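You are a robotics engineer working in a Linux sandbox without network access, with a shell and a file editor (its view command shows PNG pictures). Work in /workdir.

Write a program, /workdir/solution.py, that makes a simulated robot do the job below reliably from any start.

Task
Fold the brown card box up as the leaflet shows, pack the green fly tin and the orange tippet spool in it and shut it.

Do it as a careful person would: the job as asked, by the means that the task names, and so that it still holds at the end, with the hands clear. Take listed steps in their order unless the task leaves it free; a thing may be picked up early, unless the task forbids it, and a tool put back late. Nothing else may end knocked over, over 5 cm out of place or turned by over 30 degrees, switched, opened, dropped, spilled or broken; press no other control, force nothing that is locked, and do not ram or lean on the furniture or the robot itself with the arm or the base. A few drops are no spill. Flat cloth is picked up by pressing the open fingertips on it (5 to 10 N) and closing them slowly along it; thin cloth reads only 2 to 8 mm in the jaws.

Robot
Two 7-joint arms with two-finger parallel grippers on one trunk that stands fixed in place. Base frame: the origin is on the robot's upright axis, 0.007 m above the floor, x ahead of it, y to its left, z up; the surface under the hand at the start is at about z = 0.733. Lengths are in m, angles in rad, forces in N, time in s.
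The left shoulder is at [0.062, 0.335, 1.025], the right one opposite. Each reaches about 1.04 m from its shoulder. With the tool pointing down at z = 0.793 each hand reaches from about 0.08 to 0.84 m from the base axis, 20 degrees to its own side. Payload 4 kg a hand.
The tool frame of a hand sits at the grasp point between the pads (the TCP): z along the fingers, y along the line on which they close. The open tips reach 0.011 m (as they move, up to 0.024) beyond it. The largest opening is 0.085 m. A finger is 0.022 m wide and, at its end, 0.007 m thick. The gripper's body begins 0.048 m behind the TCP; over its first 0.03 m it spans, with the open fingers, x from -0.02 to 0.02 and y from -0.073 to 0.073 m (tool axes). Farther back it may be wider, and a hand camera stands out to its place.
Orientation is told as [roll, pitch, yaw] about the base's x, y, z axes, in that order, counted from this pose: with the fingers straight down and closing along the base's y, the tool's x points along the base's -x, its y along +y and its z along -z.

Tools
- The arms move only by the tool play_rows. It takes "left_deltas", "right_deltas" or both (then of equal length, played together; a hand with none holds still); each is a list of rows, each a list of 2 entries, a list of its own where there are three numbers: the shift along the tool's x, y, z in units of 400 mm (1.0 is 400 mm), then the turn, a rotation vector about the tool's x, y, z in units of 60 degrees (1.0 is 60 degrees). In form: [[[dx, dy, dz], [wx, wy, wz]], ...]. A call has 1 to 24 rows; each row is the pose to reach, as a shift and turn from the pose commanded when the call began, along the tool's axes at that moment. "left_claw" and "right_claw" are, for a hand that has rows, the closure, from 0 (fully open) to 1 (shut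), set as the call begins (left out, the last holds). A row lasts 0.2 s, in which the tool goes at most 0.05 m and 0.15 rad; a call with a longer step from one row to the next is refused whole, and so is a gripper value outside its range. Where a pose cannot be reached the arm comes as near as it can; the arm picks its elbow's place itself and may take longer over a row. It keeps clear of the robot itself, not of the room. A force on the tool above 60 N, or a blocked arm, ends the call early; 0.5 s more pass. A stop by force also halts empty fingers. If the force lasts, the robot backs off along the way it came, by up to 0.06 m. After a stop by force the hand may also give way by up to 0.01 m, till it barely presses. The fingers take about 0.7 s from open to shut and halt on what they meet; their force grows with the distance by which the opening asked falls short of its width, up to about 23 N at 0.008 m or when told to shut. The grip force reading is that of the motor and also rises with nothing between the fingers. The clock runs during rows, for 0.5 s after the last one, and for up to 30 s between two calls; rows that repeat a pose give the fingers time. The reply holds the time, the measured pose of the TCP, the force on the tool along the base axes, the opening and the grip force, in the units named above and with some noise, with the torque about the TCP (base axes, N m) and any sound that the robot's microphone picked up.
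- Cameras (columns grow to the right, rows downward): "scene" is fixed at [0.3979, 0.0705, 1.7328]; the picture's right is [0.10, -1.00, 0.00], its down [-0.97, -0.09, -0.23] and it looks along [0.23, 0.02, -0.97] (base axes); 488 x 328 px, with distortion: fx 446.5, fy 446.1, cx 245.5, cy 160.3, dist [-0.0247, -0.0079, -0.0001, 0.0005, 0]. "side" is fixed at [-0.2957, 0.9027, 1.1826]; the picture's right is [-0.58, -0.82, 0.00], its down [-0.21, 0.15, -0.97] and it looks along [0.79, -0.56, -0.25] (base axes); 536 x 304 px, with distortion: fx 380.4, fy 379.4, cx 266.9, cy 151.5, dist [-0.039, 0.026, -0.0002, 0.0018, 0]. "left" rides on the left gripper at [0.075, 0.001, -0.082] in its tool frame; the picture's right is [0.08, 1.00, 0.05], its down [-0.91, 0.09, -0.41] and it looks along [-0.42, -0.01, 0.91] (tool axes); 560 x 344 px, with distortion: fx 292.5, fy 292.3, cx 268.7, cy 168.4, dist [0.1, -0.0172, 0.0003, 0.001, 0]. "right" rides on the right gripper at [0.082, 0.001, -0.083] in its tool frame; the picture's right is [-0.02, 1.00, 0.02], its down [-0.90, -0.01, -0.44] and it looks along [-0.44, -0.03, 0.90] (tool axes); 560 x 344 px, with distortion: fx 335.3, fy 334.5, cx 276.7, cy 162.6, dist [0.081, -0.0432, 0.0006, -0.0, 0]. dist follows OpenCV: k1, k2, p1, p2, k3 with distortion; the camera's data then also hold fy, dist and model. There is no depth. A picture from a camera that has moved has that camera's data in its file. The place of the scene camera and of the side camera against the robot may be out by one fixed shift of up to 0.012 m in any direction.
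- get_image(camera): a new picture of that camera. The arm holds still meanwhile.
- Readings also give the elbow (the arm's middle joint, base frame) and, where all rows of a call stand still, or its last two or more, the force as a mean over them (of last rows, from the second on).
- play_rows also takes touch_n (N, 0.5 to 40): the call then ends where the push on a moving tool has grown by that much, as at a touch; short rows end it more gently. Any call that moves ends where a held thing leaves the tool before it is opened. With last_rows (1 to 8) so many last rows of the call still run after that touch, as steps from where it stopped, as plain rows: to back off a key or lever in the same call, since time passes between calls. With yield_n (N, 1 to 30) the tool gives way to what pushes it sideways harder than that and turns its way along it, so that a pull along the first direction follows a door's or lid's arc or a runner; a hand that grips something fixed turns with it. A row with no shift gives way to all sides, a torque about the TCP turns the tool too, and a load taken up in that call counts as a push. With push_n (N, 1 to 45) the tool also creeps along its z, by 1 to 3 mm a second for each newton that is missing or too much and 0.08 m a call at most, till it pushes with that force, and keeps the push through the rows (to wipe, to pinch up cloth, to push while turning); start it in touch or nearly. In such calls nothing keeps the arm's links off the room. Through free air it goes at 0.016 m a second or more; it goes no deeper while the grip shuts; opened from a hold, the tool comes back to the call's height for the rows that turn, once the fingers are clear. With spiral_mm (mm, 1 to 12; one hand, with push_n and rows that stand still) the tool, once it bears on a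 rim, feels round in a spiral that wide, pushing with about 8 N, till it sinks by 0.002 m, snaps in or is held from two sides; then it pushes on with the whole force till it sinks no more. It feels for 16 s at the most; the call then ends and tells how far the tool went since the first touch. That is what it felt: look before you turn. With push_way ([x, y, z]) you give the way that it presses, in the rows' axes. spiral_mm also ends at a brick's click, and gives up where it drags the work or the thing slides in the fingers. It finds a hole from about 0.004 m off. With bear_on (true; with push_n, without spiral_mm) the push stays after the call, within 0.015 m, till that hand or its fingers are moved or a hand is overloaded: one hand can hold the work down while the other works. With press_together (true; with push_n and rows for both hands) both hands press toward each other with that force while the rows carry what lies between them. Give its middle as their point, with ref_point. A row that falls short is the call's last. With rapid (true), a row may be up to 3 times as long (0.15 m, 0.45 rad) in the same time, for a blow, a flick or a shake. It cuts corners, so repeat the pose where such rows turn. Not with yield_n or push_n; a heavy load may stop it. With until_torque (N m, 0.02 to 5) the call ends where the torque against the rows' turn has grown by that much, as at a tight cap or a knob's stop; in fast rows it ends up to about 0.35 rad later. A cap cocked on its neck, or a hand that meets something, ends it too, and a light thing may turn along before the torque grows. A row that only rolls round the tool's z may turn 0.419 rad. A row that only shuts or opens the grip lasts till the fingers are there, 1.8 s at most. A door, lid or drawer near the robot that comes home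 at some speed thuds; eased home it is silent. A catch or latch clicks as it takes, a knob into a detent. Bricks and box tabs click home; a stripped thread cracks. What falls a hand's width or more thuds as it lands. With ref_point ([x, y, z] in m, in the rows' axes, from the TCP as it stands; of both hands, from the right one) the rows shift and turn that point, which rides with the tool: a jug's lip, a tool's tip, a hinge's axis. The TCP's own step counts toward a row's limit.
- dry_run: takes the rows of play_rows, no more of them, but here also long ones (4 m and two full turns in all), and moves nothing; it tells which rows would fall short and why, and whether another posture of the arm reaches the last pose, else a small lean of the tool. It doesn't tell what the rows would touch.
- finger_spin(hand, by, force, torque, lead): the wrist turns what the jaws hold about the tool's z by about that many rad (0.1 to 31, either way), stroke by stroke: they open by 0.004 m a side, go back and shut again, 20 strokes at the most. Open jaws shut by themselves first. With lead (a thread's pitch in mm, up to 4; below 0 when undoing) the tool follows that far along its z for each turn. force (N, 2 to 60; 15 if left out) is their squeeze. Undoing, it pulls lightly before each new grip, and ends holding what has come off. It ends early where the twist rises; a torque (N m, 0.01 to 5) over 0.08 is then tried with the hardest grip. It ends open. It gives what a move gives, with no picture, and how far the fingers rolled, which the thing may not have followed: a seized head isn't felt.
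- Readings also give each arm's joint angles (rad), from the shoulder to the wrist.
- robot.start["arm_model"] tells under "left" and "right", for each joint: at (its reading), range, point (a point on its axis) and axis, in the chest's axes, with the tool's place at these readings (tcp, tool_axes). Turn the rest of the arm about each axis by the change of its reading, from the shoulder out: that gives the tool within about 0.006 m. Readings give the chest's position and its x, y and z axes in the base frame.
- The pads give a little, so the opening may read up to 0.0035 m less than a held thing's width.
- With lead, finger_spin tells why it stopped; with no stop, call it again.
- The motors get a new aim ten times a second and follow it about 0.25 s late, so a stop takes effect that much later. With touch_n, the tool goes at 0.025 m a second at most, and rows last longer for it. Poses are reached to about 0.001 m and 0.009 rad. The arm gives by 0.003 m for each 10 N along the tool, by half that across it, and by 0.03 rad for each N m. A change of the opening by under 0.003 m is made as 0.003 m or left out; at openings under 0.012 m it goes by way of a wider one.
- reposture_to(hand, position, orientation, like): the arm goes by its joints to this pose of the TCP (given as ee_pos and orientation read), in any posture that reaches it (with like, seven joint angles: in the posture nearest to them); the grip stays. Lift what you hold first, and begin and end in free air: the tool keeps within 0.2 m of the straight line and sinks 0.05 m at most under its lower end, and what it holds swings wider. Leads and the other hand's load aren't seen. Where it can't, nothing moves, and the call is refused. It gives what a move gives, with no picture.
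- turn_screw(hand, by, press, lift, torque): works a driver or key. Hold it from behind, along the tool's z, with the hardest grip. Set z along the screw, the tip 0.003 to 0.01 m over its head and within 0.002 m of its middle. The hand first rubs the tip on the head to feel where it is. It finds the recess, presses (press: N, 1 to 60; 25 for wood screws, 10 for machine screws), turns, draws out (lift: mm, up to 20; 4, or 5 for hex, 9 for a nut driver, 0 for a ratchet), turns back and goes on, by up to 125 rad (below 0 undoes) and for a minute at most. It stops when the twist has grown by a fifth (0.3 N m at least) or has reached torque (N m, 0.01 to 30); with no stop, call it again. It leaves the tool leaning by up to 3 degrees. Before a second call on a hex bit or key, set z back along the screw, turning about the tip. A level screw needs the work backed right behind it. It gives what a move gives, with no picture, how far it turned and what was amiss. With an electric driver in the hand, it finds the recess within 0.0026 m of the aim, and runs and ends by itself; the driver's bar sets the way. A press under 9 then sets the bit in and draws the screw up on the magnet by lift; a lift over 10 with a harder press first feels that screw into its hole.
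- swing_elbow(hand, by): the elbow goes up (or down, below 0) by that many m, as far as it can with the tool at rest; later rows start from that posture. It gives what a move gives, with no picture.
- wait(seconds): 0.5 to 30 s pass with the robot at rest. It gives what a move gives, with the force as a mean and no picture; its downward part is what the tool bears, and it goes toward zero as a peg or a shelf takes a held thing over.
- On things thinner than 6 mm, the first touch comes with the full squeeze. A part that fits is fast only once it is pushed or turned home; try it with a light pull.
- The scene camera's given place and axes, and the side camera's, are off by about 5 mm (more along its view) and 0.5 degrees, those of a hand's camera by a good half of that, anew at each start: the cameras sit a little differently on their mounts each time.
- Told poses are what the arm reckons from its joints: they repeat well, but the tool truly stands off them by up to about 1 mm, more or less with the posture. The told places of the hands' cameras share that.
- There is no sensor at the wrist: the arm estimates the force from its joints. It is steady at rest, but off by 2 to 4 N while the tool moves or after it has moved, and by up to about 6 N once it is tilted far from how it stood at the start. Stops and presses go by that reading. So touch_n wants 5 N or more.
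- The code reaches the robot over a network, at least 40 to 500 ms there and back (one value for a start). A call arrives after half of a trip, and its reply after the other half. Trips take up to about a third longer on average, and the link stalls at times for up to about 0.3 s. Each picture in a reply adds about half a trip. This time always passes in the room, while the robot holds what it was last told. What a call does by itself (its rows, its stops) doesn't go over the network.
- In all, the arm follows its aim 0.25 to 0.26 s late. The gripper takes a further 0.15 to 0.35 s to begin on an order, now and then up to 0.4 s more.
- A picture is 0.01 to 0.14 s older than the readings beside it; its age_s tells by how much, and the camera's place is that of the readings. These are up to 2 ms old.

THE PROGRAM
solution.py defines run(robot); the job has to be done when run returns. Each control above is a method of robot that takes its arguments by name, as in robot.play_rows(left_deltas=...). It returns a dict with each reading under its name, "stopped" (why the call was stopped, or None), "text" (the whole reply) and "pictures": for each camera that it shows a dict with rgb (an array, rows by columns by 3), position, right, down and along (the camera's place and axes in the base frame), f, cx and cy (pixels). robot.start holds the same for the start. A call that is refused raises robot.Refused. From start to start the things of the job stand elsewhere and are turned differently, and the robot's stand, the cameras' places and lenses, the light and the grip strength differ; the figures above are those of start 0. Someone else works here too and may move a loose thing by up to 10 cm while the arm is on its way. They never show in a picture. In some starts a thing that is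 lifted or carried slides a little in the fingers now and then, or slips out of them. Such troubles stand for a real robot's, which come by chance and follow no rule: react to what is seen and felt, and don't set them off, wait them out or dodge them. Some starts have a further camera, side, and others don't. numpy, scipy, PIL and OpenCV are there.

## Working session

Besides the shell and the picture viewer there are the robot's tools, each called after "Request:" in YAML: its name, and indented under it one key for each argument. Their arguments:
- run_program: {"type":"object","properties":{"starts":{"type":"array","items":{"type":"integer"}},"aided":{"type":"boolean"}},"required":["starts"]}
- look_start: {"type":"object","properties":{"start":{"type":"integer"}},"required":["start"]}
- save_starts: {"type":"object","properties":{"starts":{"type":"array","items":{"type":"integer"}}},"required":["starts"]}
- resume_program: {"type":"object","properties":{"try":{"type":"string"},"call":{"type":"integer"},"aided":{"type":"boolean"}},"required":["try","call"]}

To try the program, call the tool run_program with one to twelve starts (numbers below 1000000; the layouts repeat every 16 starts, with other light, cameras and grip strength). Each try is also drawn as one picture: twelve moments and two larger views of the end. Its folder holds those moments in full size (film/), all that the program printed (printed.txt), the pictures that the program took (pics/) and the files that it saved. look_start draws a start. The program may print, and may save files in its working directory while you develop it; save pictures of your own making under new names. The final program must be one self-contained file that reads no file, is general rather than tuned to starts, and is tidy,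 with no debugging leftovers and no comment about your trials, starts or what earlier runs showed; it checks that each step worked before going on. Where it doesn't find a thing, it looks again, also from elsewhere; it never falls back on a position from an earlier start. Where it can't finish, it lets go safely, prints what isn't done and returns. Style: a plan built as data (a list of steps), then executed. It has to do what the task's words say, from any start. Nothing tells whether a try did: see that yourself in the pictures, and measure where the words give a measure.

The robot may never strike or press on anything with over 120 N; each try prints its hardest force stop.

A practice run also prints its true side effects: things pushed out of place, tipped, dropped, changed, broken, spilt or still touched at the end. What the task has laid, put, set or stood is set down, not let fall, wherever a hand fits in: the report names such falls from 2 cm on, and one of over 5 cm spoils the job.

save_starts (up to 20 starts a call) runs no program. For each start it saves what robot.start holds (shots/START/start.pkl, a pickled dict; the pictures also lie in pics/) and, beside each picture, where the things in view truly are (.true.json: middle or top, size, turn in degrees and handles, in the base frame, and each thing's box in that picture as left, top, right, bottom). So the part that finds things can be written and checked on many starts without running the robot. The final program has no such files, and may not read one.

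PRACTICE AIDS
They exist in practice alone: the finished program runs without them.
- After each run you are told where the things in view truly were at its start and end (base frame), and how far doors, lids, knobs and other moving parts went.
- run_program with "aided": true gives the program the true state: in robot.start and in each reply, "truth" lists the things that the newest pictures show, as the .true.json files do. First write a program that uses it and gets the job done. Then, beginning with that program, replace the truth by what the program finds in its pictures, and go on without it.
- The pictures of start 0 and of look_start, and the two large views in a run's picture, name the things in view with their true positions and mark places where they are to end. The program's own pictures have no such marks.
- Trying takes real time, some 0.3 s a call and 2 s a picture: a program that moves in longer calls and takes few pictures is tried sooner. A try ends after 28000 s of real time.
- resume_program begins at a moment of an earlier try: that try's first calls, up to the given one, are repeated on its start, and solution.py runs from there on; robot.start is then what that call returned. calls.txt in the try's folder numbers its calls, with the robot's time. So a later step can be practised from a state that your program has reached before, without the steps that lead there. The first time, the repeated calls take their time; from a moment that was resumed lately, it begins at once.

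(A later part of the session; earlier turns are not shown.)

```bash
cd /workdir && cat s2/c_box.py s2/z_dev.py
```

```text
# ---------------------------------------------------------------- the box

Panel = namedtuple("Panel", "parent hinge out outline")
CARD = 3.0
SIDES = {"far": -1, "near": 1}


def blank_panels():
    """The flat blank: each panel's parent, a point of its crease, its way out from there and its outline."""
    def across(parent, start, end, width, end_width):
        outline = [(width, start), (end_width, end), (-end_width, end), (-width, start)]
        return Panel(parent, vec(0, start, 0), vec(0, np.sign(end), 0), outline)

    panels = {
        "floor": across(None, -64, 64, 91.5, 91.5),
        "front wall": across("floor", -64, -119.3, 92.5, 92.5),
        "wall top": across("front wall", -119.3, -126.2, 89, 88.5),
        "inner wall": across("wall top", -126.2, -178.5, 88.5, 86),
        "back wall": across("floor", 64, 119.2, 90, 90),
        "lid": across("back wall", 119.2, 237.3, 87.5, 87.5),
        "flap": across("lid", 237.3, 283.5, 81, 70),
    }
    ear = [(92.5, 60.6), (144.6, 60.6), (144.6, 104), (134, 120), (92.5, 120)]
    wing = [(87, 123), (98, 129), (119, 148), (133, 178), (133, 212), (87, 230)]
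    wall = [(91.5, -60.6), (146.8, -60.6), (146.8, 60.6), (91.5, 60.6)]
    for name, side in SIDES.items():
        out = vec(side, 0, 0)
        panels[name + " side"] = Panel("floor", 91.5 * out, out, np.multiply(wall, (side, 1)))
        panels[name + " wing"] = Panel("lid", 87 * out, out, np.multiply(wing, (side, 1)))
        for end_name, end in (("front", -1), ("back", 1)):
            panels[f"{name} {end_name} ear"] = Panel(
                name + " side", vec(0, 60.6 * end, 0), vec(0, end, 0), np.multiply(ear, (side, end)))
    return panels


PANELS = blank_panels()


def panel_solids():
    """Each panel's bounding planes, and rows of (panel, point, edge normal, face normal) along all rims."""
    planes, rims = [], []
    for index, panel in enumerate(PANELS.values()):
        corners = np.array([vec(x, y, 0) for x, y in panel.outline])
        bounds = [vec(0, 0, 1, CARD), vec(0, 0, -1, 0)]
        for a, b in zip(corners, np.roll(corners, -1, axis=0)):
            normal = unit(np.cross(b - a, UP))
            normal *= np.sign(normal @ (a - corners.mean(0)))
            bounds.append(vec(*normal, normal @ a))
            count = int(np.linalg.norm(b - a) / 5)
            for point in np.linspace(a, b, 2 * count + 1)[1::2]:
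                rims += [vec(index, *point, *normal, *-UP), vec(index, *(point + CARD * UP), *normal, *UP)]
        planes.append(bounds + bounds[-1:] * (8 - len(bounds)))
    return np.array(planes), np.array(rims)


PLANES, RIMS = panel_solids()
RIM_PANEL = RIMS[:, 0].astype(int)


def families(names):
    """These panels and all that hang from them."""
    children = [child for child, panel in PANELS.items() if panel.parent in names]
    return set(names) | families(children) if children else set(names)


class Box:
    """The box at one place with its creases at given angles; the frame lies under the floor's middle."""

    def __init__(self, frame, angles):
        self.frame, self.angles = frame, {**dict.fromkeys(PANELS, 0.0), **angles}
        placed = {None: (frame.axes, 1000 * frame.origin)}
        for name, panel in PANELS.items():
            turn, shift = placed[panel.parent]
            x, y, _ = panel.out * np.radians(self.angles[name])
            folded = turn @ rotation([y, -x, 0])
            placed[name] = folded, shift + (turn - folded) @ (panel.hinge + CARD / 2 * UP)
        self.turns, self.shifts = map(np.array, zip(*(placed[name] for name in PANELS)))

    def folded(self, angles):
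        return Box(self.frame, {**self.angles, **angles})

    def turned(self, rims, column):
        return np.einsum("nij,nj->ni", self.turns[RIM_PANEL[rims]], RIMS[rims, column:column + 3])

    def points(self, rims):
        return (self.turned(rims, 1) + self.shifts[RIM_PANEL[rims]]) / 1000

    def first_hit(self, eye, rays):
        """How far each ray from the eye goes before it meets card."""
        normals = np.einsum("pij,pkj->kpi", self.turns, PLANES[..., :3])
        gaps = PLANES[..., 3].T / 1000 + (normals * (self.shifts / 1000 - eye)).sum(-1)
        slopes = normals @ rays.T + 1e-12
        reach = gaps[..., None] / slopes
        enter = np.where(slopes < 0, reach, 0).max(0)
        leave = np.where(slopes > 0, reach, np.inf).min(0)
        return np.where(enter < leave, enter, np.inf).min(0)

    def contour(self, eye, names=PANELS):
        """The rim points seen as outlines from the eye, their outward ways, and which have no card behind."""
        rims = np.flatnonzero(np.array([name in names for name in PANELS])[RIM_PANEL])
        sight, edge, face = self.points(rims) - eye, self.turned(rims, 4), self.turned(rims, 7)
        on_edge, on_face = (sight * edge).sum(1), (sight * face).sum(1)
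        keep = on_edge * on_face < 0
        outward = unit((edge * np.abs(on_face)[:, None] + face * np.abs(on_edge)[:, None])[keep])
        close, wide = (self.first_hit(eye, unit(sight[keep] + aside * outward)) for aside in (0.0008, 0.0035))
        seen = np.minimum(close, wide) > np.linalg.norm(sight[keep], axis=1) + 0.012
        return rims[keep][seen], outward[seen], np.isinf(np.minimum(close, wide)[seen])


import pickle, time, json, sys, traceback
from scipy.spatial import cKDTree
import functools
class DEV: T={}; f=open('log.txt','w'); job=None; n=0; prev={}; t0=time.time(); looks=[]; pics=[]; step=''; err=None
_print=print
def say(*a): _print(*a,file=DEV.f,flush=True)
def print(*a,**k): _print(*a,**k) if k else say('HITCH',*[str(x)[:110] for x in a])
def fmt(v,n=0): return '['+' '.join(f'{x:.{n}f}' for x in v)+']'
def short(k): return ''.join(w[0] for w in k.split()).upper().replace('FW','FWi' if 'wing' in k else 'FW') if ' ' in k else k
def things(r):
    T=r.get('truth') or []
    for t in (T.get('things',[]) if isinstance(T,dict) else T): DEV.T[t['name']]=dict(t,n=DEV.n)
PIV={'back wall':(0,64),'front wall':(0,-64),'right side':(91.5,0),'left side':(-91.5,0)}
def true_box(z=None):
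    T=DEV.T;b=T.get('brown card box')
    if not b: return None
    A={k[15:]:t['now'] for k,t in T.items() if 'now' in t and k.startswith('brown')}
    P=[((0,0),b['centre'])]
    for k,t in T.items():
        s=k[15:]
        if t['n']!=b['n']: continue
        if s in PIV: P.append((PIV[s],t['pivot']))
        if s=='lid flap' and 'back wall' in A and 'lid' in A: P.append(((0,64+55.2*cos(A['back wall'])+118*cos(A['back wall']+A['lid'])),t['pivot']))
        if s=='lid' and 'back wall' in A: P.append(((0,64+55.2*cos(A['back wall'])),t['pivot']))
    a=np.array([p[0] for p in P])/1e3;c=np.array([p[1][:2] for p in P]);a=a[:,0]+1j*a[:,1];c=c[:,0]+1j*c[:,1]
    yaw=np.angle(((c-c.mean())*(a-a.mean()).conj()).sum()+0.003*np.exp(1j*np.radians(b['yaw'])));o=(c-a*np.exp(1j*yaw)).mean()
    near='right' if np.cos(yaw)<0 else 'left'
    A={k.replace('lid ','').replace(near,'near').replace('left','far').replace('right','far'):v for k,v in A.items()}
    return Box(Frame(vec(o.real,o.imag,(b['centre'][2]+sum(b['foot_top_z'])-0.0045)/3 if z is None else z),np.degrees(yaw)+90),A)
def odd_lines(r): return [l for l in r['text'].split('\n') if l and not l.startswith(('left_','right_','chest','clock','stopped')) and 'joints allow' not in l and 'so far' not in l]
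def log(r):
    j=DEV.job;keep=j.arms.reading;j.arms.reading=r;f=sys._getframe(2);tag=''
    while f and not tag:
        if f.f_code.co_name not in ('play','go','move','wait','grip','dplay','carry','reposture'): tag=f.f_code.co_name
        f=f.f_back
    s=''
    for end,c in ((FRONT,'F'),(BACK,'B')):
        now=np.r_[j.frame.place(j.tip(end))*1e3,j.force(end)/2.5,j.width(end)]
        if np.abs(now-DEV.prev.get(c,0)).max()>1:
            DEV.prev[c]=now; s+=f' {c}{fmt(j.tip(end),1)}f{fmt(j.force(end))}'+(f'w{j.width(end):.0f}' if j.width(end)>1 else '')
    b=true_box()
    if b:
        e=np.r_[j.frame.local(b.frame.origin),(b.frame.heading-j.frame.heading+180)%360-180]
        if np.abs(e-DEV.prev.get('e',0)).max()>1.2: DEV.prev['e']=e; s+=' box'+fmt(e,1)
        for k,v in b.angles.items():
            if abs(v-DEV.prev.get(k,0))>1.5: DEV.prev[k]=v; s+=f' {short(k)}={v:.0f}'
        for k in ('green fly tin','orange tippet spool'):
            t=DEV.T.get(k)
            if t and np.abs(np.array(t['centre'])-DEV.prev.get(k,0)).max()>0.0015: DEV.prev[k]=np.array(t['centre']); s+=f" {k.split()[-1]}{fmt(j.frame.local(DEV.prev[k]))}t{t['tilt']}"
    say(f"#{DEV.n} {r.get('clock',0):.0f}s {tag}:{s}",(r['stopped'] or '')[:90],*[l[:150] for l in odd_lines(r)]); j.arms.reading=keep
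class Spy:
    def __init__(s,robot): s.r=robot; s.start=robot.start; s.Refused=robot.Refused; things(robot.start)
    def __getattr__(s,name):
        def call(**k):
            r=getattr(s.r,name)(**k); DEV.n+=1; things(r)
            if name!='get_image': log(r)
            else:
                j=DEV.job;b=true_box();p=dict(r['pictures'][k['camera']]);p['rgb']=cv2.imencode('.png',np.asarray(p['rgb']))[1]
                with open('views.pkl','ab') as f: pickle.dump(dict(n=DEV.n,step=DEV.step,by=sys._getframe(2).f_code.co_name,cam=k['camera'],pic=p,fix=j.fixes[k['camera']].copy(),balls=j.arms.balls(),prior=(j.frame.origin,j.frame.heading,dict(j.angles)),true=b and (b.frame.origin,b.frame.heading,b.angles),T={k:v for k,v in DEV.T.items() if 'brown' not in k}),f)
            return r
        return call
@functools.lru_cache(200)
def hand_cloud(w):
    t=tip_reach(w);P=[]
    def ring(x0,x1,y,z):
        for x in np.linspace(x0,x1,int((x1-x0)/9)+2): P.extend([(x,y,z),(x,-y,z)])
        for v in np.linspace(-y,y,int(2*y/9)+2): P.extend([(x0,v,z),(x1,v,z)])
    for z in np.arange(t,-100,-7):
        y=np.interp(-z,[-t,5-t,35-t,44-t,60,75,100],[w/2+7.5,w/2+13.5,w/2+17,w/2+26,61+w*.14,61+w*.14,40]);x=11 if z>t-40 else 19.5
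        ring(-x,x,y,z)
    for z in np.arange(-90,-360,-9):
        r=37.5 if z>-145 else 46
        for a in range(0,360,12): P.append((r*cos(a),r*sin(a),z))
    for z in np.arange(-82,-121,-9): ring(-53,-32,15,z); ring(40,100,15,max(z,-113))
    for z in (-145,-160): ring(0,70,45,z)
    return np.array(P)/1000
_play=Arms.play
def dplay(arms,rows,openings,**o):
    best=(1e9,0);n=max(map(len,rows.values()))
    for k in range(n):
        P=[rows[h][((k+1)*len(rows[h])-1)//n] if h in rows else arms.pose(h) for h in arms.aim]
        if np.linalg.norm(P[0][0]-P[1][0])>0.22: continue
        C=[hand_cloud(int(arms.opening[h]))@R.T+p for h,(p,R) in zip(arms.aim,P)]
        d=cKDTree(C[0]).query(C[1],distance_upper_bound=0.012)[0];i=d.argmin()
        if d[i]<best[0]: best=(d[i],C[1][i])
    if best[0]<0.009: say(f'   !! hands {best[0]*1e3:.0f} mm apart at {fmt(DEV.job.frame.local(best[1]))} in call {DEV.n+1}')
    return _play(arms,rows,openings,**o)
Arms.play=dplay
_adopt=Job.adopt
def adopt(j,box):
    t=true_box()
    if t:
        say('   seen-true',fmt(np.r_[t.frame.local(box.frame.origin),(box.frame.heading-t.frame.heading+180)%360-180],1),*[f'{short(k)}={v:.0f}/{t.angles[k]:.0f}' for k,v in box.angles.items() if abs(v-t.angles[k])>3])
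        if USE_TRUTH: box=true_box(box.frame.origin[2])
    else: say('   seen',fmt(np.r_[j.frame.local(box.frame.origin),(box.frame.heading-j.frame.heading+180)%360-180],1),*[f'{short(k)}={v:.0f}' for k,v in box.angles.items() if abs(v)>3])
    _adopt(j,box)
Job.adopt=adopt
_track=track_box
def track_box(box,views,changed):
    b=_track(box,views,changed); s=outline_share(b,views)
    if s<0.93: say(f'   !! share {s:.2f}')
    return b
_find=find_thing
def find_thing(view,name,level):
    s=_find(view,name,level);t=[v for k,v in DEV.T.items() if k.endswith(name) and 'goal' not in k]
    say('   found',name,view.camera,s and fmt(np.r_[DEV.job.frame.local(s.middle)[:2],s.length,s.width]),*([fmt(np.r_[DEV.job.frame.local(np.array(t[0]['centre']))[:2],np.array(t[0]['size'][:2])*1e3])] if t else []))
    return s
def plain(x):
    if isinstance(x,Frame): return f'Frame({plain(x.origin)},{float(x.heading)})'
    if isinstance(x,np.ndarray): return f'np.array({np.round(x,7).tolist()})'
    if isinstance(x,Sighting): return 'Sighting'+plain(tuple(x))
    if isinstance(x,dict): return '{'+','.join(f'{k!r}:{plain(v)}' for k,v in x.items())+'}'
    if isinstance(x,(tuple,list)): return '('+''.join(plain(v)+',' for v in x)+')'
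    return repr(x.item() if isinstance(x,np.generic) else x)
def run(robot):
    first=0
    if RESUME: robot.start.update(RESUME['start']); DEV.n=RESUME['n']; first=RESUME['step']
    robot=Spy(robot); j=DEV.job=Job(robot)
    if RESUME: j.__dict__.update(RESUME['job']); j.arms.aim=RESUME['aim']; j.arms.opening=RESUME['opening']
    try:
        for i,step in list(enumerate(PLAN))[first:LAST]:
            DEV.step=step.goal; say(f'== {i} {step.goal} (call {DEV.n})')
            with open('state.txt','a') as f: print(plain(dict(step=i,n=DEV.n,aim=j.arms.aim,opening=j.arms.opening,job={k:v for k,v in j.__dict__.items() if k not in ('arms','robot')},start={k:robot.start[k] for k in ('arm_model','chest position','chest axes')})),file=f)
            if not carry_out(j,step): say('FAILED',step.goal); break
        else: say('DONE')
    except Hitch as e: say('HITCH',e)
    except Exception: say('CRASH',traceback.format_exc()[-900:])
    say('real',round(time.time()-DEV.t0))
```

Request:
run_program:
  starts: [0,15,2,3]
  aided: true

```text
start 0: the program ran to its end; ended at 454 s after 270 calls; force stops 2, the hardest at 63 N; side effects: none; picture: runs/043_start0/film.png
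truly, at the start (base frame, m): brown card box middle [0.609, 0.14, 0.734], turned -155.0 degrees; green fly tin middle [0.649, 0.463, 0.741], turned 33.0 degrees; brown card box inside top [0.61, 0.138, 0.736], turned -155.0 degrees; orange tippet spool middle [0.712, -0.156, 0.741], turned -63.0 degrees; brown card box right lid wing middle [0.59, -0.07, 0.734], turned to 0.0 degrees (shut 90.0, open 0.0); brown card box right back ear middle [0.54, 0.007, 0.734], turned to 0.0 degrees (shut 90.0, open 0.0); brown card box inner wall middle [0.543, 0.278, 0.734], turned to -0.0 degrees (shut 90.0, open 0.0); brown card box wall top middle [0.556, 0.251, 0.734], turned to -0.0 degrees (shut 90.0, open 0.0); brown card box lid middle [0.685, -0.021, 0.734], turned to -0.0 degrees (shut 90.0, open 0.0); brown card box lid flap middle [0.721, -0.095, 0.734], turned to -0.0 degrees (shut 90.0, open 0.0); brown card box left front ear middle [0.678, 0.272, 0.734], turned to -0.0 degrees (shut 90.0, open 0.0); brown card box front wall middle [0.569, 0.223, 0.734], turned to -0.0 degrees (shut 90.0, open 0.0); brown card box right side middle [0.501, 0.089, 0.734], turned to -0.0 degrees (shut 90.0, open 0.0); brown card box back wall middle [0.648, 0.057, 0.734], turned to -0.0 degrees (shut 90.0, open 0.0); brown card box left side middle [0.716, 0.191, 0.734], turned to -0.0 degrees (shut 90.0, open 0.0); brown card box right front ear middle [0.463, 0.17, 0.734], turned to -0.0 degrees (shut 90.0, open 0.0)
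truly, at the end (base frame, m): brown card box middle [0.633, -0.004, 0.734], turned 180.0 degrees; green fly tin middle [0.649, 0.463, 0.741], turned 33.0 degrees; brown card box inside top [0.633, -0.006, 0.736], turned 180.0 degrees; orange tippet spool middle [0.631, -0.376, 0.741], turned -63.0 degrees; brown card box inner wall middle [0.633, 0.069, 0.795], turned to 70.8 degrees (shut 90.0, open 0.0); brown card box wall top middle [0.634, 0.094, 0.781], turned to 33.0 degrees (shut 90.0, open 0.0); brown card box front wall middle [0.633, 0.077, 0.756], turned to 52.5 degrees (shut 90.0, open 0.0); brown card box right front ear middle [0.567, 0.057, 0.766], turned to 89.9 degrees (shut 90.0, open 0.0); brown card box left front ear middle [0.697, 0.058, 0.764], turned to 87.6 degrees (shut 90.0, open 0.0); brown card box lid middle [0.632, -0.182, 0.734], turned to -0.0 degrees (shut 90.0, open 0.0); brown card box lid flap middle [0.631, -0.264, 0.734], turned to 0.0 degrees (shut 90.0, open 0.0); brown card box back wall middle [0.632, -0.096, 0.734], turned to 0.0 degrees (shut 90.0, open 0.0); brown card box right lid wing middle [0.524, -0.184, 0.734], turned to 0.0 degrees (shut 90.0, open 0.0); brown card box right side middle [0.537, -0.003, 0.761], turned to 81.4 degrees (shut 90.0, open 0.0); brown card box left lid wing middle [0.739, -0.186, 0.734], turned to 0.0 degrees (shut 90.0, open 0.0); brown card box left side middle [0.726, -0.005, 0.762], turned to 85.9 degrees (shut 90.0, open 0.0)
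truly, parts that move: brown card box right lid wing turns from 90 (shut) to 0 (open) degrees: 0 at the start, 0 to 0 on the way, 0 at the end; brown card box right back ear turns from 90 (shut) to 0 (open) degrees: 0 at the start, -4.5 to 152.4 on the way, 89.9 at the end; brown card box inner wall turns from 90 (shut) to 0 (open) degrees: -0 at the start, -0 to 123.3 on the way, 70.8 at the end; brown card box wall top turns from 90 (shut) to 0 (open) degrees: -0 at the start, -0.8 to 59.4 on the way, 33 at the end; brown card box lid turns from 90 (shut) to 0 (open) degrees: -0 at the start, -0 to -0 on the way, -0 at the end; brown card box lid flap turns from 90 (shut) to 0 (open) degrees: -0 at the start, -0 to -0 on the way, 0 at the end; brown card box left front ear turns from 90 (shut) to 0 (open) degrees: -0 at the start, -22.4 to 150.1 on the way, 87.6 at the end; brown card box front wall turns from 90 (shut) to 0 (open) degrees: -0 at the start, -0 to 92 on the way, 52.5 at the end

start 15: the program ran to its end; ended at 410 s after 246 calls; force stops 2, the hardest at 66 N; side effects: none; picture: runs/043_start15/film.png
truly, at the start (base frame, m): brown card box middle [0.599, -0.155, 0.746], turned 128.0 degrees; green fly tin middle [0.783, 0.121, 0.752], turned -67.0 degrees; brown card box inside top [0.598, -0.156, 0.747], turned 128.0 degrees; orange tippet spool middle [0.7, -0.493, 0.753], turned -88.0 degrees; brown card box left lid wing middle [0.524, -0.352, 0.746], turned to 0.0 degrees (shut 90.0, open 0.0); brown card box left back ear middle [0.603, -0.305, 0.746], turned to 0.0 degrees (shut 90.0, open 0.0); brown card box lid middle [0.46, -0.266, 0.746], turned to -0.0 degrees (shut 90.0, open 0.0); brown card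 box lid flap middle [0.396, -0.317, 0.746], turned to 0.0 degrees (shut 90.0, open 0.0); brown card box back wall middle [0.528, -0.212, 0.746], turned to -0.0 degrees (shut 90.0, open 0.0); brown card box left side middle [0.674, -0.249, 0.746], turned to -0.0 degrees (shut 90.0, open 0.0); brown card box right lid wing middle [0.391, -0.184, 0.746], turned to 0.0 degrees (shut 90.0, open 0.0); brown card box right back ear middle [0.455, -0.118, 0.746], turned to 0.0 degrees (shut 90.0, open 0.0); brown card box left front ear middle [0.744, -0.193, 0.746], turned to -0.0 degrees (shut 90.0, open 0.0); brown card box front wall middle [0.671, -0.098, 0.746], turned to -0.0 degrees (shut 90.0, open 0.0); brown card box right side middle [0.525, -0.062, 0.746], turned to 0.0 degrees (shut 90.0, open 0.0); box leaflet middle [0.897, -0.233, 0.877], turned -97.0 degrees
truly, at the end (base frame, m): brown card box middle [0.609, -0.077, 0.746], turned 170.0 degrees; green fly tin middle [0.783, 0.121, 0.752], turned -67.0 degrees; brown card box inside top [0.609, -0.079, 0.747], turned 170.0 degrees; orange tippet spool middle [0.7, -0.493, 0.753], turned -88.0 degrees; brown card box left back ear middle [0.66, -0.148, 0.775], turned to 89.5 degrees (shut 90.0, open 0.0); brown card box left side middle [0.7, -0.094, 0.773], turned to 87.1 degrees (shut 90.0, open 0.0); brown card box inner wall middle [0.621, -0.008, 0.808], turned to 71.2 degrees (shut 90.0, open 0.0); brown card box right back ear middle [0.532, -0.125, 0.777], turned to 89.5 degrees (shut 90.0, open 0.0); brown card box left front ear middle [0.683, -0.026, 0.775], turned to 85.7 degrees (shut 90.0, open 0.0); brown card box front wall middle [0.623, 0.002, 0.769], turned to 55.6 degrees (shut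 90.0, open 0.0); brown card box wall top middle [0.626, 0.017, 0.795], turned to 32.3 degrees (shut 90.0, open 0.0); brown card box back wall middle [0.592, -0.167, 0.746], turned to -0.0 degrees (shut 90.0, open 0.0); brown card box right front ear middle [0.554, -0.004, 0.777], turned to 88.2 degrees (shut 90.0, open 0.0); brown card box right side middle [0.515, -0.06, 0.773], turned to 81.2 degrees (shut 90.0, open 0.0); brown card box right lid wing middle [0.471, -0.236, 0.746], turned to 0.1 degrees (shut 90.0, open 0.0); brown card box lid middle [0.577, -0.252, 0.746], turned to 0.0 degrees (shut 90.0, open 0.0)
truly, parts that move: brown card box left lid wing turns from 90 (shut) to 0 (open) degrees: 0 at the start, 0 to 0.1 on the way, 0.1 at the end; brown card box left back ear turns from 90 (shut) to 0 (open) degrees: 0 at the start, -27.9 to 152.9 on the way, 89.5 at the end; brown card box lid turns from 90 (shut) to 0 (open) degrees: -0 at the start, -0.2 to -0 on the way, 0 at the end; brown card box lid flap turns from 90 (shut) to 0 (open) degrees: 0 at the start, 0 to 0 on the way, 0 at the end; brown card box back wall turns from 90 (shut) to 0 (open) degrees: -0 at the start, -0 to 0.2 on the way, -0 at the end; brown card box left side turns from 90 (shut) to 0 (open) degrees: -0 at the start, -0 to 146.6 on the way, 87.1 at the end; brown card box right lid wing turns from 90 (shut) to 0 (open) degrees: 0 at the start, 0 to 0.1 on the way, 0.1 at the end; brown card box right back ear turns from 90 (shut) to 0 (open) degrees: 0 at the start, -3.6 to 152.4 on the way, 89.5 at the end

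start 2: the program ran to its end; ended at 435 s after 248 calls; force stops 1, the hardest at 68 N; side effects: none; picture: runs/043_start2/film.png
truly, at the start (base frame, m): brown card box middle [0.537, 0.127, 0.742], turned 147.0 degrees; green fly tin middle [0.634, 0.462, 0.749], turned -20.0 degrees; brown card box inside top [0.536, 0.126, 0.744], turned 147.0 degrees; orange tippet spool middle [0.595, -0.199, 0.749], turned -118.0 degrees; brown card box left lid wing middle [0.529, -0.083, 0.742], turned to 0.0 degrees (shut 90.0, open 0.0); brown card box right front ear middle [0.486, 0.267, 0.742], turned to -0.0 degrees (shut 90.0, open 0.0); brown card box lid flap middle [0.396, -0.091, 0.742], turned to -0.0 degrees (shut 90.0, open 0.0); brown card box left back ear middle [0.588, -0.013, 0.742], turned to 0.0 degrees (shut 90.0, open 0.0); brown card box lid middle [0.441, -0.023, 0.742], turned to -0.0 degrees (shut 90.0, open 0.0); brown card box right side middle [0.437, 0.192, 0.742], turned to -0.0 degrees (shut 90.0, open 0.0); brown card box front wall middle [0.587, 0.204, 0.742], turned to -0.0 degrees (shut 90.0, open 0.0); brown card box wall top middle [0.604, 0.23, 0.742], turned to -0.0 degrees (shut 90.0, open 0.0); brown card box inner wall middle [0.62, 0.256, 0.742], turned to -0.0 degrees (shut 90.0, open 0.0); brown card box back wall middle [0.488, 0.05, 0.742], turned to -0.0 degrees (shut 90.0, open 0.0); brown card box right back ear middle [0.388, 0.116, 0.742], turned to 0.0 degrees (shut 90.0, open 0.0); brown card box left side middle [0.637, 0.062, 0.742], turned to -0.0 degrees (shut 90.0, open 0.0)
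truly, at the end (base frame, m): brown card box middle [0.512, 0.18, 0.742], turned -179.0 degrees; green fly tin middle [0.634, 0.462, 0.749], turned -20.0 degrees; brown card box inside top [0.512, 0.178, 0.744], turned -179.0 degrees; orange tippet spool middle [0.595, -0.199, 0.749], turned -118.0 degrees; brown card box inner wall middle [0.512, 0.251, 0.8], turned to 62.8 degrees (shut 90.0, open 0.0); brown card box wall top middle [0.511, 0.278, 0.789], turned to 48.9 degrees (shut 90.0, open 0.0); brown card box front wall middle [0.511, 0.261, 0.764], turned to 51.6 degrees (shut 90.0, open 0.0); brown card box right front ear middle [0.448, 0.24, 0.772], turned to 89.8 degrees (shut 90.0, open 0.0); brown card box left front ear middle [0.576, 0.242, 0.771], turned to 88.6 degrees (shut 90.0, open 0.0); brown card box lid middle [0.514, 0.002, 0.742], turned to -0.0 degrees (shut 90.0, open 0.0); brown card box lid flap middle [0.515, -0.08, 0.742], turned to 0.0 degrees (shut 90.0, open 0.0); brown card box back wall middle [0.513, 0.088, 0.742], turned to 0.0 degrees (shut 90.0, open 0.0); brown card box right lid wing middle [0.407, -0.002, 0.742], turned to 0.1 degrees (shut 90.0, open 0.0); brown card box left lid wing middle [0.621, 0.0, 0.742], turned to 0.1 degrees (shut 90.0, open 0.0); brown card box right side middle [0.419, 0.179, 0.77], turned to 86.2 degrees (shut 90.0, open 0.0); brown card box left side middle [0.605, 0.181, 0.77], turned to 86.4 degrees (shut 90.0, open 0.0)
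truly, parts that move: brown card box left lid wing turns from 90 (shut) to 0 (open) degrees: 0 at the start, 0 to 0.1 on the way, 0.1 at the end; brown card box right front ear turns from 90 (shut) to 0 (open) degrees: -0 at the start, -23.2 to 152 on the way, 89.8 at the end; brown card box lid flap turns from 90 (shut) to 0 (open) degrees: -0 at the start, -0 to -0 on the way, 0 at the end; brown card box left back ear turns from 90 (shut) to 0 (open) degrees: 0 at the start, -24.5 to 150.8 on the way, 89.1 at the end; brown card box lid turns from 90 (shut) to 0 (open) degrees: -0 at the start, -0.1 to -0 on the way, -0 at the end; brown card box right side turns from 90 (shut) to 0 (open) degrees: -0 at the start, -0 to 144.6 on the way, 86.2 at the end; brown card box front wall turns from 90 (shut) to 0 (open) degrees: -0 at the start, -0 to 91.7 on the way, 51.6 at the end; brown card box wall top turns from 90 (shut) to 0 (open) degrees: -0 at the start, -0.1 to 96.9 on the way, 48.9 at the end

start 3: the program ran to its end; ended at 407 s after 237 calls; force stops 2, the hardest at 66 N; side effects: none; picture: runs/043_start3/film.png
truly, at the start (base frame, m): brown card box middle [0.632, -0.01, 0.738], turned 174.0 degrees; green fly tin middle [0.731, 0.26, 0.744], turned 143.0 degrees; brown card box inside top [0.632, -0.011, 0.74], turned 174.0 degrees; orange tippet spool middle [0.691, -0.388, 0.745], turned -111.0 degrees; brown card box right lid wing middle [0.507, -0.179, 0.738], turned to 0.0 degrees (shut 90.0, open 0.0); brown card box lid middle [0.614, -0.187, 0.738], turned to -0.0 degrees (shut 90.0, open 0.0); brown card box right back ear middle [0.504, -0.087, 0.738], turned to 0.0 degrees (shut 90.0, open 0.0);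 brown card box lid flap middle [0.605, -0.268, 0.738], turned to -0.0 degrees (shut 90.0, open 0.0); brown card box back wall middle [0.623, -0.101, 0.738], turned to -0.0 degrees (shut 90.0, open 0.0); brown card box right side middle [0.514, 0.003, 0.738], turned to -0.0 degrees (shut 90.0, open 0.0); brown card box left lid wing middle [0.72, -0.201, 0.738], turned to 0.0 degrees (shut 90.0, open 0.0); brown card box right front ear middle [0.523, 0.092, 0.738], turned to -0.0 degrees (shut 90.0, open 0.0); brown card box left back ear middle [0.741, -0.112, 0.738], turned to 0.0 degrees (shut 90.0, open 0.0); brown card box wall top middle [0.645, 0.112, 0.738], turned to -0.0 degrees (shut 90.0, open 0.0); brown card box inner wall middle [0.648, 0.143, 0.738], turned to -0.0 degrees (shut 90.0, open 0.0); brown card box front wall middle [0.642, 0.082, 0.738], turned to -0.0 degrees (shut 90.0, open 0.0)
truly, at the end (base frame, m): brown card box middle [0.623, 0.068, 0.738], turned 178.0 degrees; green fly tin middle [0.731, 0.26, 0.744], turned 143.0 degrees; brown card box inside top [0.623, 0.066, 0.74], turned 178.0 degrees; orange tippet spool middle [0.691, -0.388, 0.745], turned -111.0 degrees; brown card box inner wall middle [0.626, 0.142, 0.8], turned to 70.9 degrees (shut 90.0, open 0.0); brown card box wall top middle [0.627, 0.166, 0.785], turned to 32.2 degrees (shut 90.0, open 0.0); brown card box front wall middle [0.626, 0.149, 0.76], turned to 52.0 degrees (shut 90.0, open 0.0); brown card box right front ear middle [0.559, 0.131, 0.77], turned to 90.5 degrees (shut 90.0, open 0.0); brown card box left front ear middle [0.689, 0.127, 0.768], turned to 88.8 degrees (shut 90.0, open 0.0); brown card box lid middle [0.616, -0.11, 0.738], turned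 to -0.0 degrees (shut 90.0, open 0.0); brown card box lid flap middle [0.612, -0.192, 0.738], turned to 0.0 degrees (shut 90.0, open 0.0); brown card box back wall middle [0.619, -0.024, 0.738], turned to 0.0 degrees (shut 90.0, open 0.0); brown card box right lid wing middle [0.509, -0.109, 0.738], turned to 0.0 degrees (shut 90.0, open 0.0); brown card box right side middle [0.527, 0.072, 0.766], turned to 81.3 degrees (shut 90.0, open 0.0); brown card box left lid wing middle [0.723, -0.117, 0.738], turned to 0.0 degrees (shut 90.0, open 0.0); brown card box left side middle [0.716, 0.064, 0.766], turned to 86.5 degrees (shut 90.0, open 0.0)
truly, parts that move: brown card box right lid wing turns from 90 (shut) to 0 (open) degrees: 0 at the start, 0 to 0 on the way, 0 at the end; brown card box lid turns from 90 (shut) to 0 (open) degrees: -0 at the start, -0.1 to -0 on the way, -0 at the end; brown card box right back ear turns from 90 (shut) to 0 (open) degrees: 0 at the start, -4.1 to 151.3 on the way, 88.9 at the end; brown card box lid flap turns from 90 (shut) to 0 (open) degrees: -0 at the start, -0 to -0 on the way, 0 at the end; brown card box back wall turns from 90 (shut) to 0 (open) degrees: -0 at the start, -0 to 1 on the way, 0 at the end; brown card box right side turns from 90 (shut) to 0 (open) degrees: -0 at the start, -0 to 136.7 on the way, 81.3 at the end; brown card box left lid wing turns from 90 (shut) to 0 (open) degrees: 0 at the start, 0 to 0 on the way, 0 at the end; brown card box right front ear turns from 90 (shut) to 0 (open) degrees: -0 at the start, -4.1 to 153.4 on the way, 90.5 at the end
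```

```bash
cd /workdir && ./S 043; ./V 043_start0 9 | cut -c1-190 | head -60
```

```text
-- 043_start0: [9] HITCH inner wall locked: stopped in row 2 (left hand): the force on the tool passed its limit at 62 ; [9] !! share 0.50; [9] !! hands 8 mm apart at [-10 39 125] in call 225; [9] !! hands 6 mm apart at [20 -58 170] in call 236; [9] HITCH inner wall locked: out of reach; [9] !! hands 8 mm apart at [38 -18 167] in call 238; [9] !! share 0.42; [9] !! share 0.90; [9] HITCH inner wall locked: stopped in row 1 (left hand): the force on the tool passed its limit at 63 ; [9] FAILED inner wall locked; [9] real 798; 
   looks/step: 1:2 9:3 
-- 043_start15: [9] HITCH inner wall locked: stopped in row 2 (left hand): the force on the tool passed its limit at 66 ; [9] !! share 0.27; [9] HITCH inner wall locked: stopped in row 2 (left hand): the force on the tool passed its limit at 65 ; [9] !! hands 8 mm apart at [-10 40 125] in call 234; [9] !! hands 7 mm apart at [20 -58 170] in call 244; [9] HITCH inner wall locked: out of reach; [9] HITCH inner wall locked: out of reach; [9] FAILED inner wall locked; [9] real 740; 
   looks/step: 1:2 9:2 
-- 043_start2: [9] !! hands 8 mm apart at [-10 39 125] in call 183; [9] !! hands 7 mm apart at [20 -58 170] in call 193; [9] !! hands 7 mm apart at [37 -49 104] in call 194; [9] !! hands 5 mm apart at [34 -51 104] in call 195; [9] !! hands 4 mm apart at [34 -51 101] in call 196; [9] !! hands 4 mm apart at [27 -55 112] in call 198; [9] !! hands 2 mm apart at [27 -55 110] in call 199; [9] !! hands 3 mm apart at [27 -55 106] in call 201; [9] !! hands 4 mm apart at [30 -53 96] in call 202; [9] !! hands 4 mm apart at [34 -51 100] in call 204; [9] !! hands 6 mm apart at [20 -58 170] in call 211; [9] !! hands 6 mm apart at [20 -58 167] in call 212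; [9] !! hands 7 mm apart at [20 -58 170] in call 222; [9] HITCH inner wall locked: stopped in row 2 (left hand): the force on the tool passed its limit at 68 ; [9] FAILED inner wall locked; [9] real 823; 
   looks/step: 1:2 9:3 
-- 043_start3: [9] !! hands 8 mm apart at [-9 39 125] in call 176; [9] !! hands 8 mm apart at [20 -58 170] in call 188; [9] HITCH inner wall locked: out of reach; [9] !! share 0.89; [9] HITCH inner wall locked: stopped in row 2 (left hand): the force on the tool passed its limit at 64 ; [9] HITCH inner wall locked: stopped in row 2 (left hand): the force on the tool passed its limit at 66 ; [9] FAILED inner wall locked; [9] real 718; 
   looks/step: 9:3 
== 9 inner wall locked (call 180)
#181 329s roll_inner_wall: F[-29.2 -199.9 115.6]f[-3 0 0] B[0.9 100.7 121.2]f[-0 -2 -2] 
#182 332s hold: B[4.6 42.4 6.3]f[3 3 14] 
#183 333s bear: B[4.5 42.3 6.1]f[6 5 28] 
#184 335s roll_inner_wall: F[-29.5 -154.0 54.8]f[-1 1 0] box[-1.7 -1.6 -0.1 -0.0] 
#185 337s roll_inner_wall: F[-29.8 -114.8 68.6]f[-1 -0 -0] FW=57 
#186 338s roll_inner_wall: F[-29.8 -89.8 79.4]f[0 -3 0] FW=75 
#187 339s roll_inner_wall: F[-30.1 -65.8 77.5]f[-2 -1 3] B[3.3 41.5 6.2]f[5 4 27] FW=90 WT=6 IW=19 
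#188 340s roll_inner_wall: F[-31.1 -49.4 71.7]f[-2 -4 3] FW=92 WT=22 IW=37 FFE=117 NFE=101 
#189 341s roll_inner_wall: F[-31.0 -40.3 71.5]f[-1 -3 3] WT=27 IW=39 
#190 342s roll_inner_wall: F[-31.1 -38.6 68.5]f[-0 -2 10] WT=35 
#191 343s roll_inner_wall: F[-31.3 -37.2 65.4]f[2 -1 18] box[-3.1 -1.7 -0.1 -0.1] WT=44 FFE=114 
#192 344s roll_inner_wall: F[-31.5 -37.1 63.2]f[6 -6 24] IW=43 
#193 345s roll_inner_wall: F[-32.3 -36.3 61.2]f[11 -11 36] WT=46 IW=45 
#194 346s roll_inner_wall: F[-33.3 -35.0 59.8]f[14 -12 46] IW=47 
#195 347s bear: F[-34.9 -33.6 58.7]f[10 -10 43] B[2.3 41.6 5.9]f[6 6 36] IW=52 FFE=110 NS=83 
#196 348s roll_inner_wall: F[-37.1 -27.4 59.0]f[1 -1 5] B[3.2 42.3 6.9]f[0 0 4] WT=47 IW=48 FFE=99 NFE=96 stopped in row 2 (left hand): the force on t
HITCH inner wall locked: stopped in row 2 (left hand): the force on the tool passed its limit at 62 N (the readings 
#197 349s let_go: F[-37.0 -27.6 66.2]f[-0 0 2] B[3.7 42.7 14.4]f[-2 -1 -2] box[-2.1 -0.0 -0.1 -0.2] WT=42 IW=43 FFE=95 
   !! share 0.50
#203 358s clear_view: F[155.8 -473.4 276.0]f[0 0 2] NS=81 
#204 360s clear_view: B[181.7 482.3 275.7]f[0 1 -1] 
   seen-true [0.9 0.5 0.1 0.1]
#209 367s roll_inner_wall: F[-29.9 -200.2 114.9]f[-2 -1 1] 
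#210 370s hold: B[4.5 41.3 6.3]f[3 2 15] 
#211 371s bear: B[4.2 41.3 6.1]f[6 4 28] 
#212 373s roll_inner_wall: F[-30.6 -154.5 54.9]f[-2 -1 1] box[-2.3 -1.1 -0.1 -0.0] 
#213 375s roll_inner_wall: F[-30.3 -114.6 68.9]f[-2 -1 1] 
#214 376s roll_inner_wall: F[-29.4 -89.4 79.2]f[-2 -1 0] FW=63 
#215 377s roll_inner_wall: F[-29.9 -65.8 77.3]f[-2 -2 3] B[3.0 40.7 6.2]f[5 2 26] FW=76 WT=29 IW=29 
#216 379s roll_inner_wall: F[-30.3 -46.9 71.0]f[-0 -2 3] FW=88 WT=34 IW=34 
#217 380s roll_inner_wall: F[-30.8 -39.3 70.6]f[-1 -5 4] FW=91 WT=36 FFE=95 NFE=94 
#218 380s roll_inner_wall: F[-30.6 -37.6 66.1]f[1 -3 8] WT=45 IW=40 NFE=96 
#219 381s roll_inner_wall: F[-30.9 -36.8 64.0]f[3 -3 16] IW=47 FFE=102 
#220 382s roll_inner_wall: F[-31.1 -36.5 61.8]f[7 -5 22] IW=52 FFE=103 
#221 383s roll_inner_wall: F[-34.2 -30.2 53.4]f[-2 1 18] box[-3.6 -1.7 -0.1 -0.1] WT=37 IW=80 FFE=98 NFE=94 
#222 384s roll_inner_wall: F[-33.9 -25.5 43.8]f[-2 4 19] WT=35 IW=93 FFE=91 NS=83 
#223 385s bear: F[-32.8 -26.4 35.5]f[-3 5 9] B[2.4 40.8 6.1]f[6 3 37] FW=89 WT=38 IW=101 FFE=89 NFE=89 
#224 386s roll_inner_wall: F[-30.1 -22.4 17.8]f[-2 4 8] box[-1.7 -1.5 -0.1 0.0] WT=41 IW=108 NS=85 
   !! hands 8 mm apart at [-10 39 125] in call 225
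#225 387s roll_inner_wall: F[-28.3 -21.8 4.8]f[0 2 2] 
#226 388s roll_inner_wall: F[-28.0 -26.4 2.8]f[-3 6 1] B[3.4 40.0 6.1]f[5 2 37] IW=112 
#227 389s roll_inner_wall: F[-26.8 -31.8 2.9]f[-2 8 1] B[3.4 38.6 6.2]f[5 -2 37] box[-1.6 -3.7 -0.1 1.1] WT=43 IW=115 
#228 390s roll_inner_wall: F[-26.8 -39.9 3.2]f[0 6 0] WT=47 IW=121 NS=87 
#229 391s roll_inner_wall: F[-27.1 -46.2 3.6]f[3 6 0] B[3.1 38.5 6.2]f[4 -7 36] FW=90 WT=52 IW=123 
#230 392s roll_inner_wall: F[-27.3 -49.8 4.8]f[2 8 2] B[3.0 38.5 6.5]f[3 -10 35] WT=56 FS=88 
#231 393s bear: F[-26.8 -50.1 5.7]f[0 13 1] IW=122 
#232 395s roll_inner_wall: F[-27.5 -50.2 3.1]f[11 6 23] WT=59 
#233 396s bear: F[-27.6 -50.2 3.1]f[13 6 26] B[2.6 38.2 6.3]f[-1 -4 23] 
#234 398s bear: F[-27.7 -50.2 3.0]f[15 5 29] B[2.6 38.3 6.6]f[-4 -2 12] 
#235 399s lock_inner_wall: F[-31.0 -51.8 3.0]f[9 4 27] B[3.2 37.6 16.6]f[-1 -2 -0] box[-5.2 -6.6 -0.1 1.2] IW=120 
   !! hands 6 mm apart at [20 -58 170] in call 236
#236 404s lock_inner_wall: B[65.5 -39.4 75.7]f[-2 1 0]  right hand out of reach, approached as far as the arm can: row 11 (row 11: the arm would meet 
HITCH inner wall locked: out of reach
#237 406s let_go: F[-31.9 -52.2 11.6]f[0 -0 1] B[64.2 -39.5 85.5]f[0 0 -1] box[-5.4 -52.4 -0.1 3.6] FW=52 WT=32 IW=71 FS=86 NS=81 
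   !! hands 8 mm apart at [38 -18 167] in call 238
   !! share 0.42
#242 418s clear_view: F[268.5 -568.6 276.1]f[0 -0 1] 
#243 420s clear_view: B[196.0 484.9 276.1]f[-1 -4 -0] 
   !! share 0.90
```

```bash
cd /workdir && grep -n "def roll_inner_wall" -A42 s2_042/g_job.py; ./V 042_start10 9 | cut -c1-150 | head -40
```

```text
== 9 inner wall locked (call 159)
#160 292s roll_front: F[-0.0 -199.6 115.5]f[1 -1 0] box[0.0 0.0 0.5 0.0] 
#161 294s hold: B[-0.0 42.5 6.4]f[4 5 18] 
#162 295s bear: B[-0.2 42.4 6.3]f[8 7 30] 
#163 297s roll_front: F[0.8 -154.1 54.5]f[2 -1 -0] 
#164 298s roll_front: F[0.3 -115.2 68.5]f[1 -2 -1] FW=56 
#165 300s roll_front: F[-0.5 -89.8 78.9]f[2 -2 -1] box[-1.3 -0.6 0.5 0.3] FW=75 
#166 301s roll_front: F[-0.0 -66.1 76.8]f[3 -4 0] FW=90 WT=9 IW=15 FFE=90 
#167 302s roll_front: F[-0.5 -48.7 71.0]f[1 -8 2] FW=92 WT=30 IW=30 FFE=116 NFE=113 
#168 303s roll_front: F[-0.2 -27.1 71.8]f[1 -6 3] B[-1.6 41.9 6.4]f[6 5 29] WT=41 FFE=113 NFE=111 
#169 304s roll_front: F[-0.1 -29.5 68.1]f[2 -0 4] FW=88 WT=52 FFE=92 NFE=92 
#170 305s roll_front: F[-0.0 -30.2 61.3]f[2 0 9] FW=86 WT=64 IW=35 
#171 306s roll_front: F[-0.3 -30.9 48.7]f[-0 1 6] WT=85 IW=40 FS=88 FFE=89 NS=88 NFE=89 
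#172 307s roll_front: F[-0.2 -29.0 37.7]f[0 0 5] WT=89 IW=51 
#173 308s roll_front: F[0.2 -29.6 27.1]f[2 2 4] FW=89 WT=96 IW=54 FS=90 NS=90 
#174 309s bear: B[-2.1 41.5 6.3]f[8 6 38] 
#175 310s roll_front: F[0.3 -26.6 12.8]f[-0 1 1] IW=59 
   !! hands 7 mm apart at [-16 39 125] in call 176
#176 311s roll_front: F[1.0 -25.0 4.3]f[1 2 2] box[-2.6 -1.5 0.5 0.3] 
#177 312s roll_front: F[0.0 -30.7 4.1]f[0 7 -2] B[-3.3 39.7 6.4]f[7 4 37] box[-3.7 -3.0 0.5 0.3] IW=65 
#178 313s roll_front: F[0.3 -35.9 5.3]f[-0 11 -5] B[-3.9 37.4 6.5]f[5 -1 37] box[-3.7 -5.2 0.5 0.5] WT=87 IW=77 
#179 314s roll_front: F[0.2 -40.5 6.5]f[-0 12 -3] B[-4.0 37.2 6.5]f[5 -3 36] WT=79 IW=90 
#180 315s roll_front: F[0.4 -46.0 7.6]f[-2 11 -3] B[-4.0 37.1 6.5]f[3 -6 35] WT=71 IW=103 
#181 316s roll_front: F[0.3 -51.7 8.6]f[-1 11 -3] B[-4.1 36.9 6.6]f[2 -9 34] IW=109 
#182 317s roll_front: F[0.3 -51.7 9.0]f[-1 15 -5] 
#183 318s roll_front: F[-0.2 -34.3 11.3]f[0 0 1] B[-4.3 37.0 6.6]f[3 1 28] WT=77 IW=102 
#184 320s roll_front: F[-0.1 -34.0 72.9]f[-0 -0 0] 
#185 323s roll_front: F[-0.1 -49.3 59.2]f[8 -5 30] box[0.2 -0.1 0.5 0.7] FW=90 WT=89 IW=91  heard: click, click
#186 326s roll_front: 
#187 327s roll_front: F[-0.0 -50.1 69.9]f[0 -1 -1] 
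#188 328s let_go: F[-0.3 -50.5 79.4]f[1 -1 -1] B[-0.4 42.0 15.9]f[-1 1 -2] 
   seen-true [-0.2 0.2 -0.5 -0.7] FS=84/89 NS=84/89
== 10 far wing up (call 191)
```

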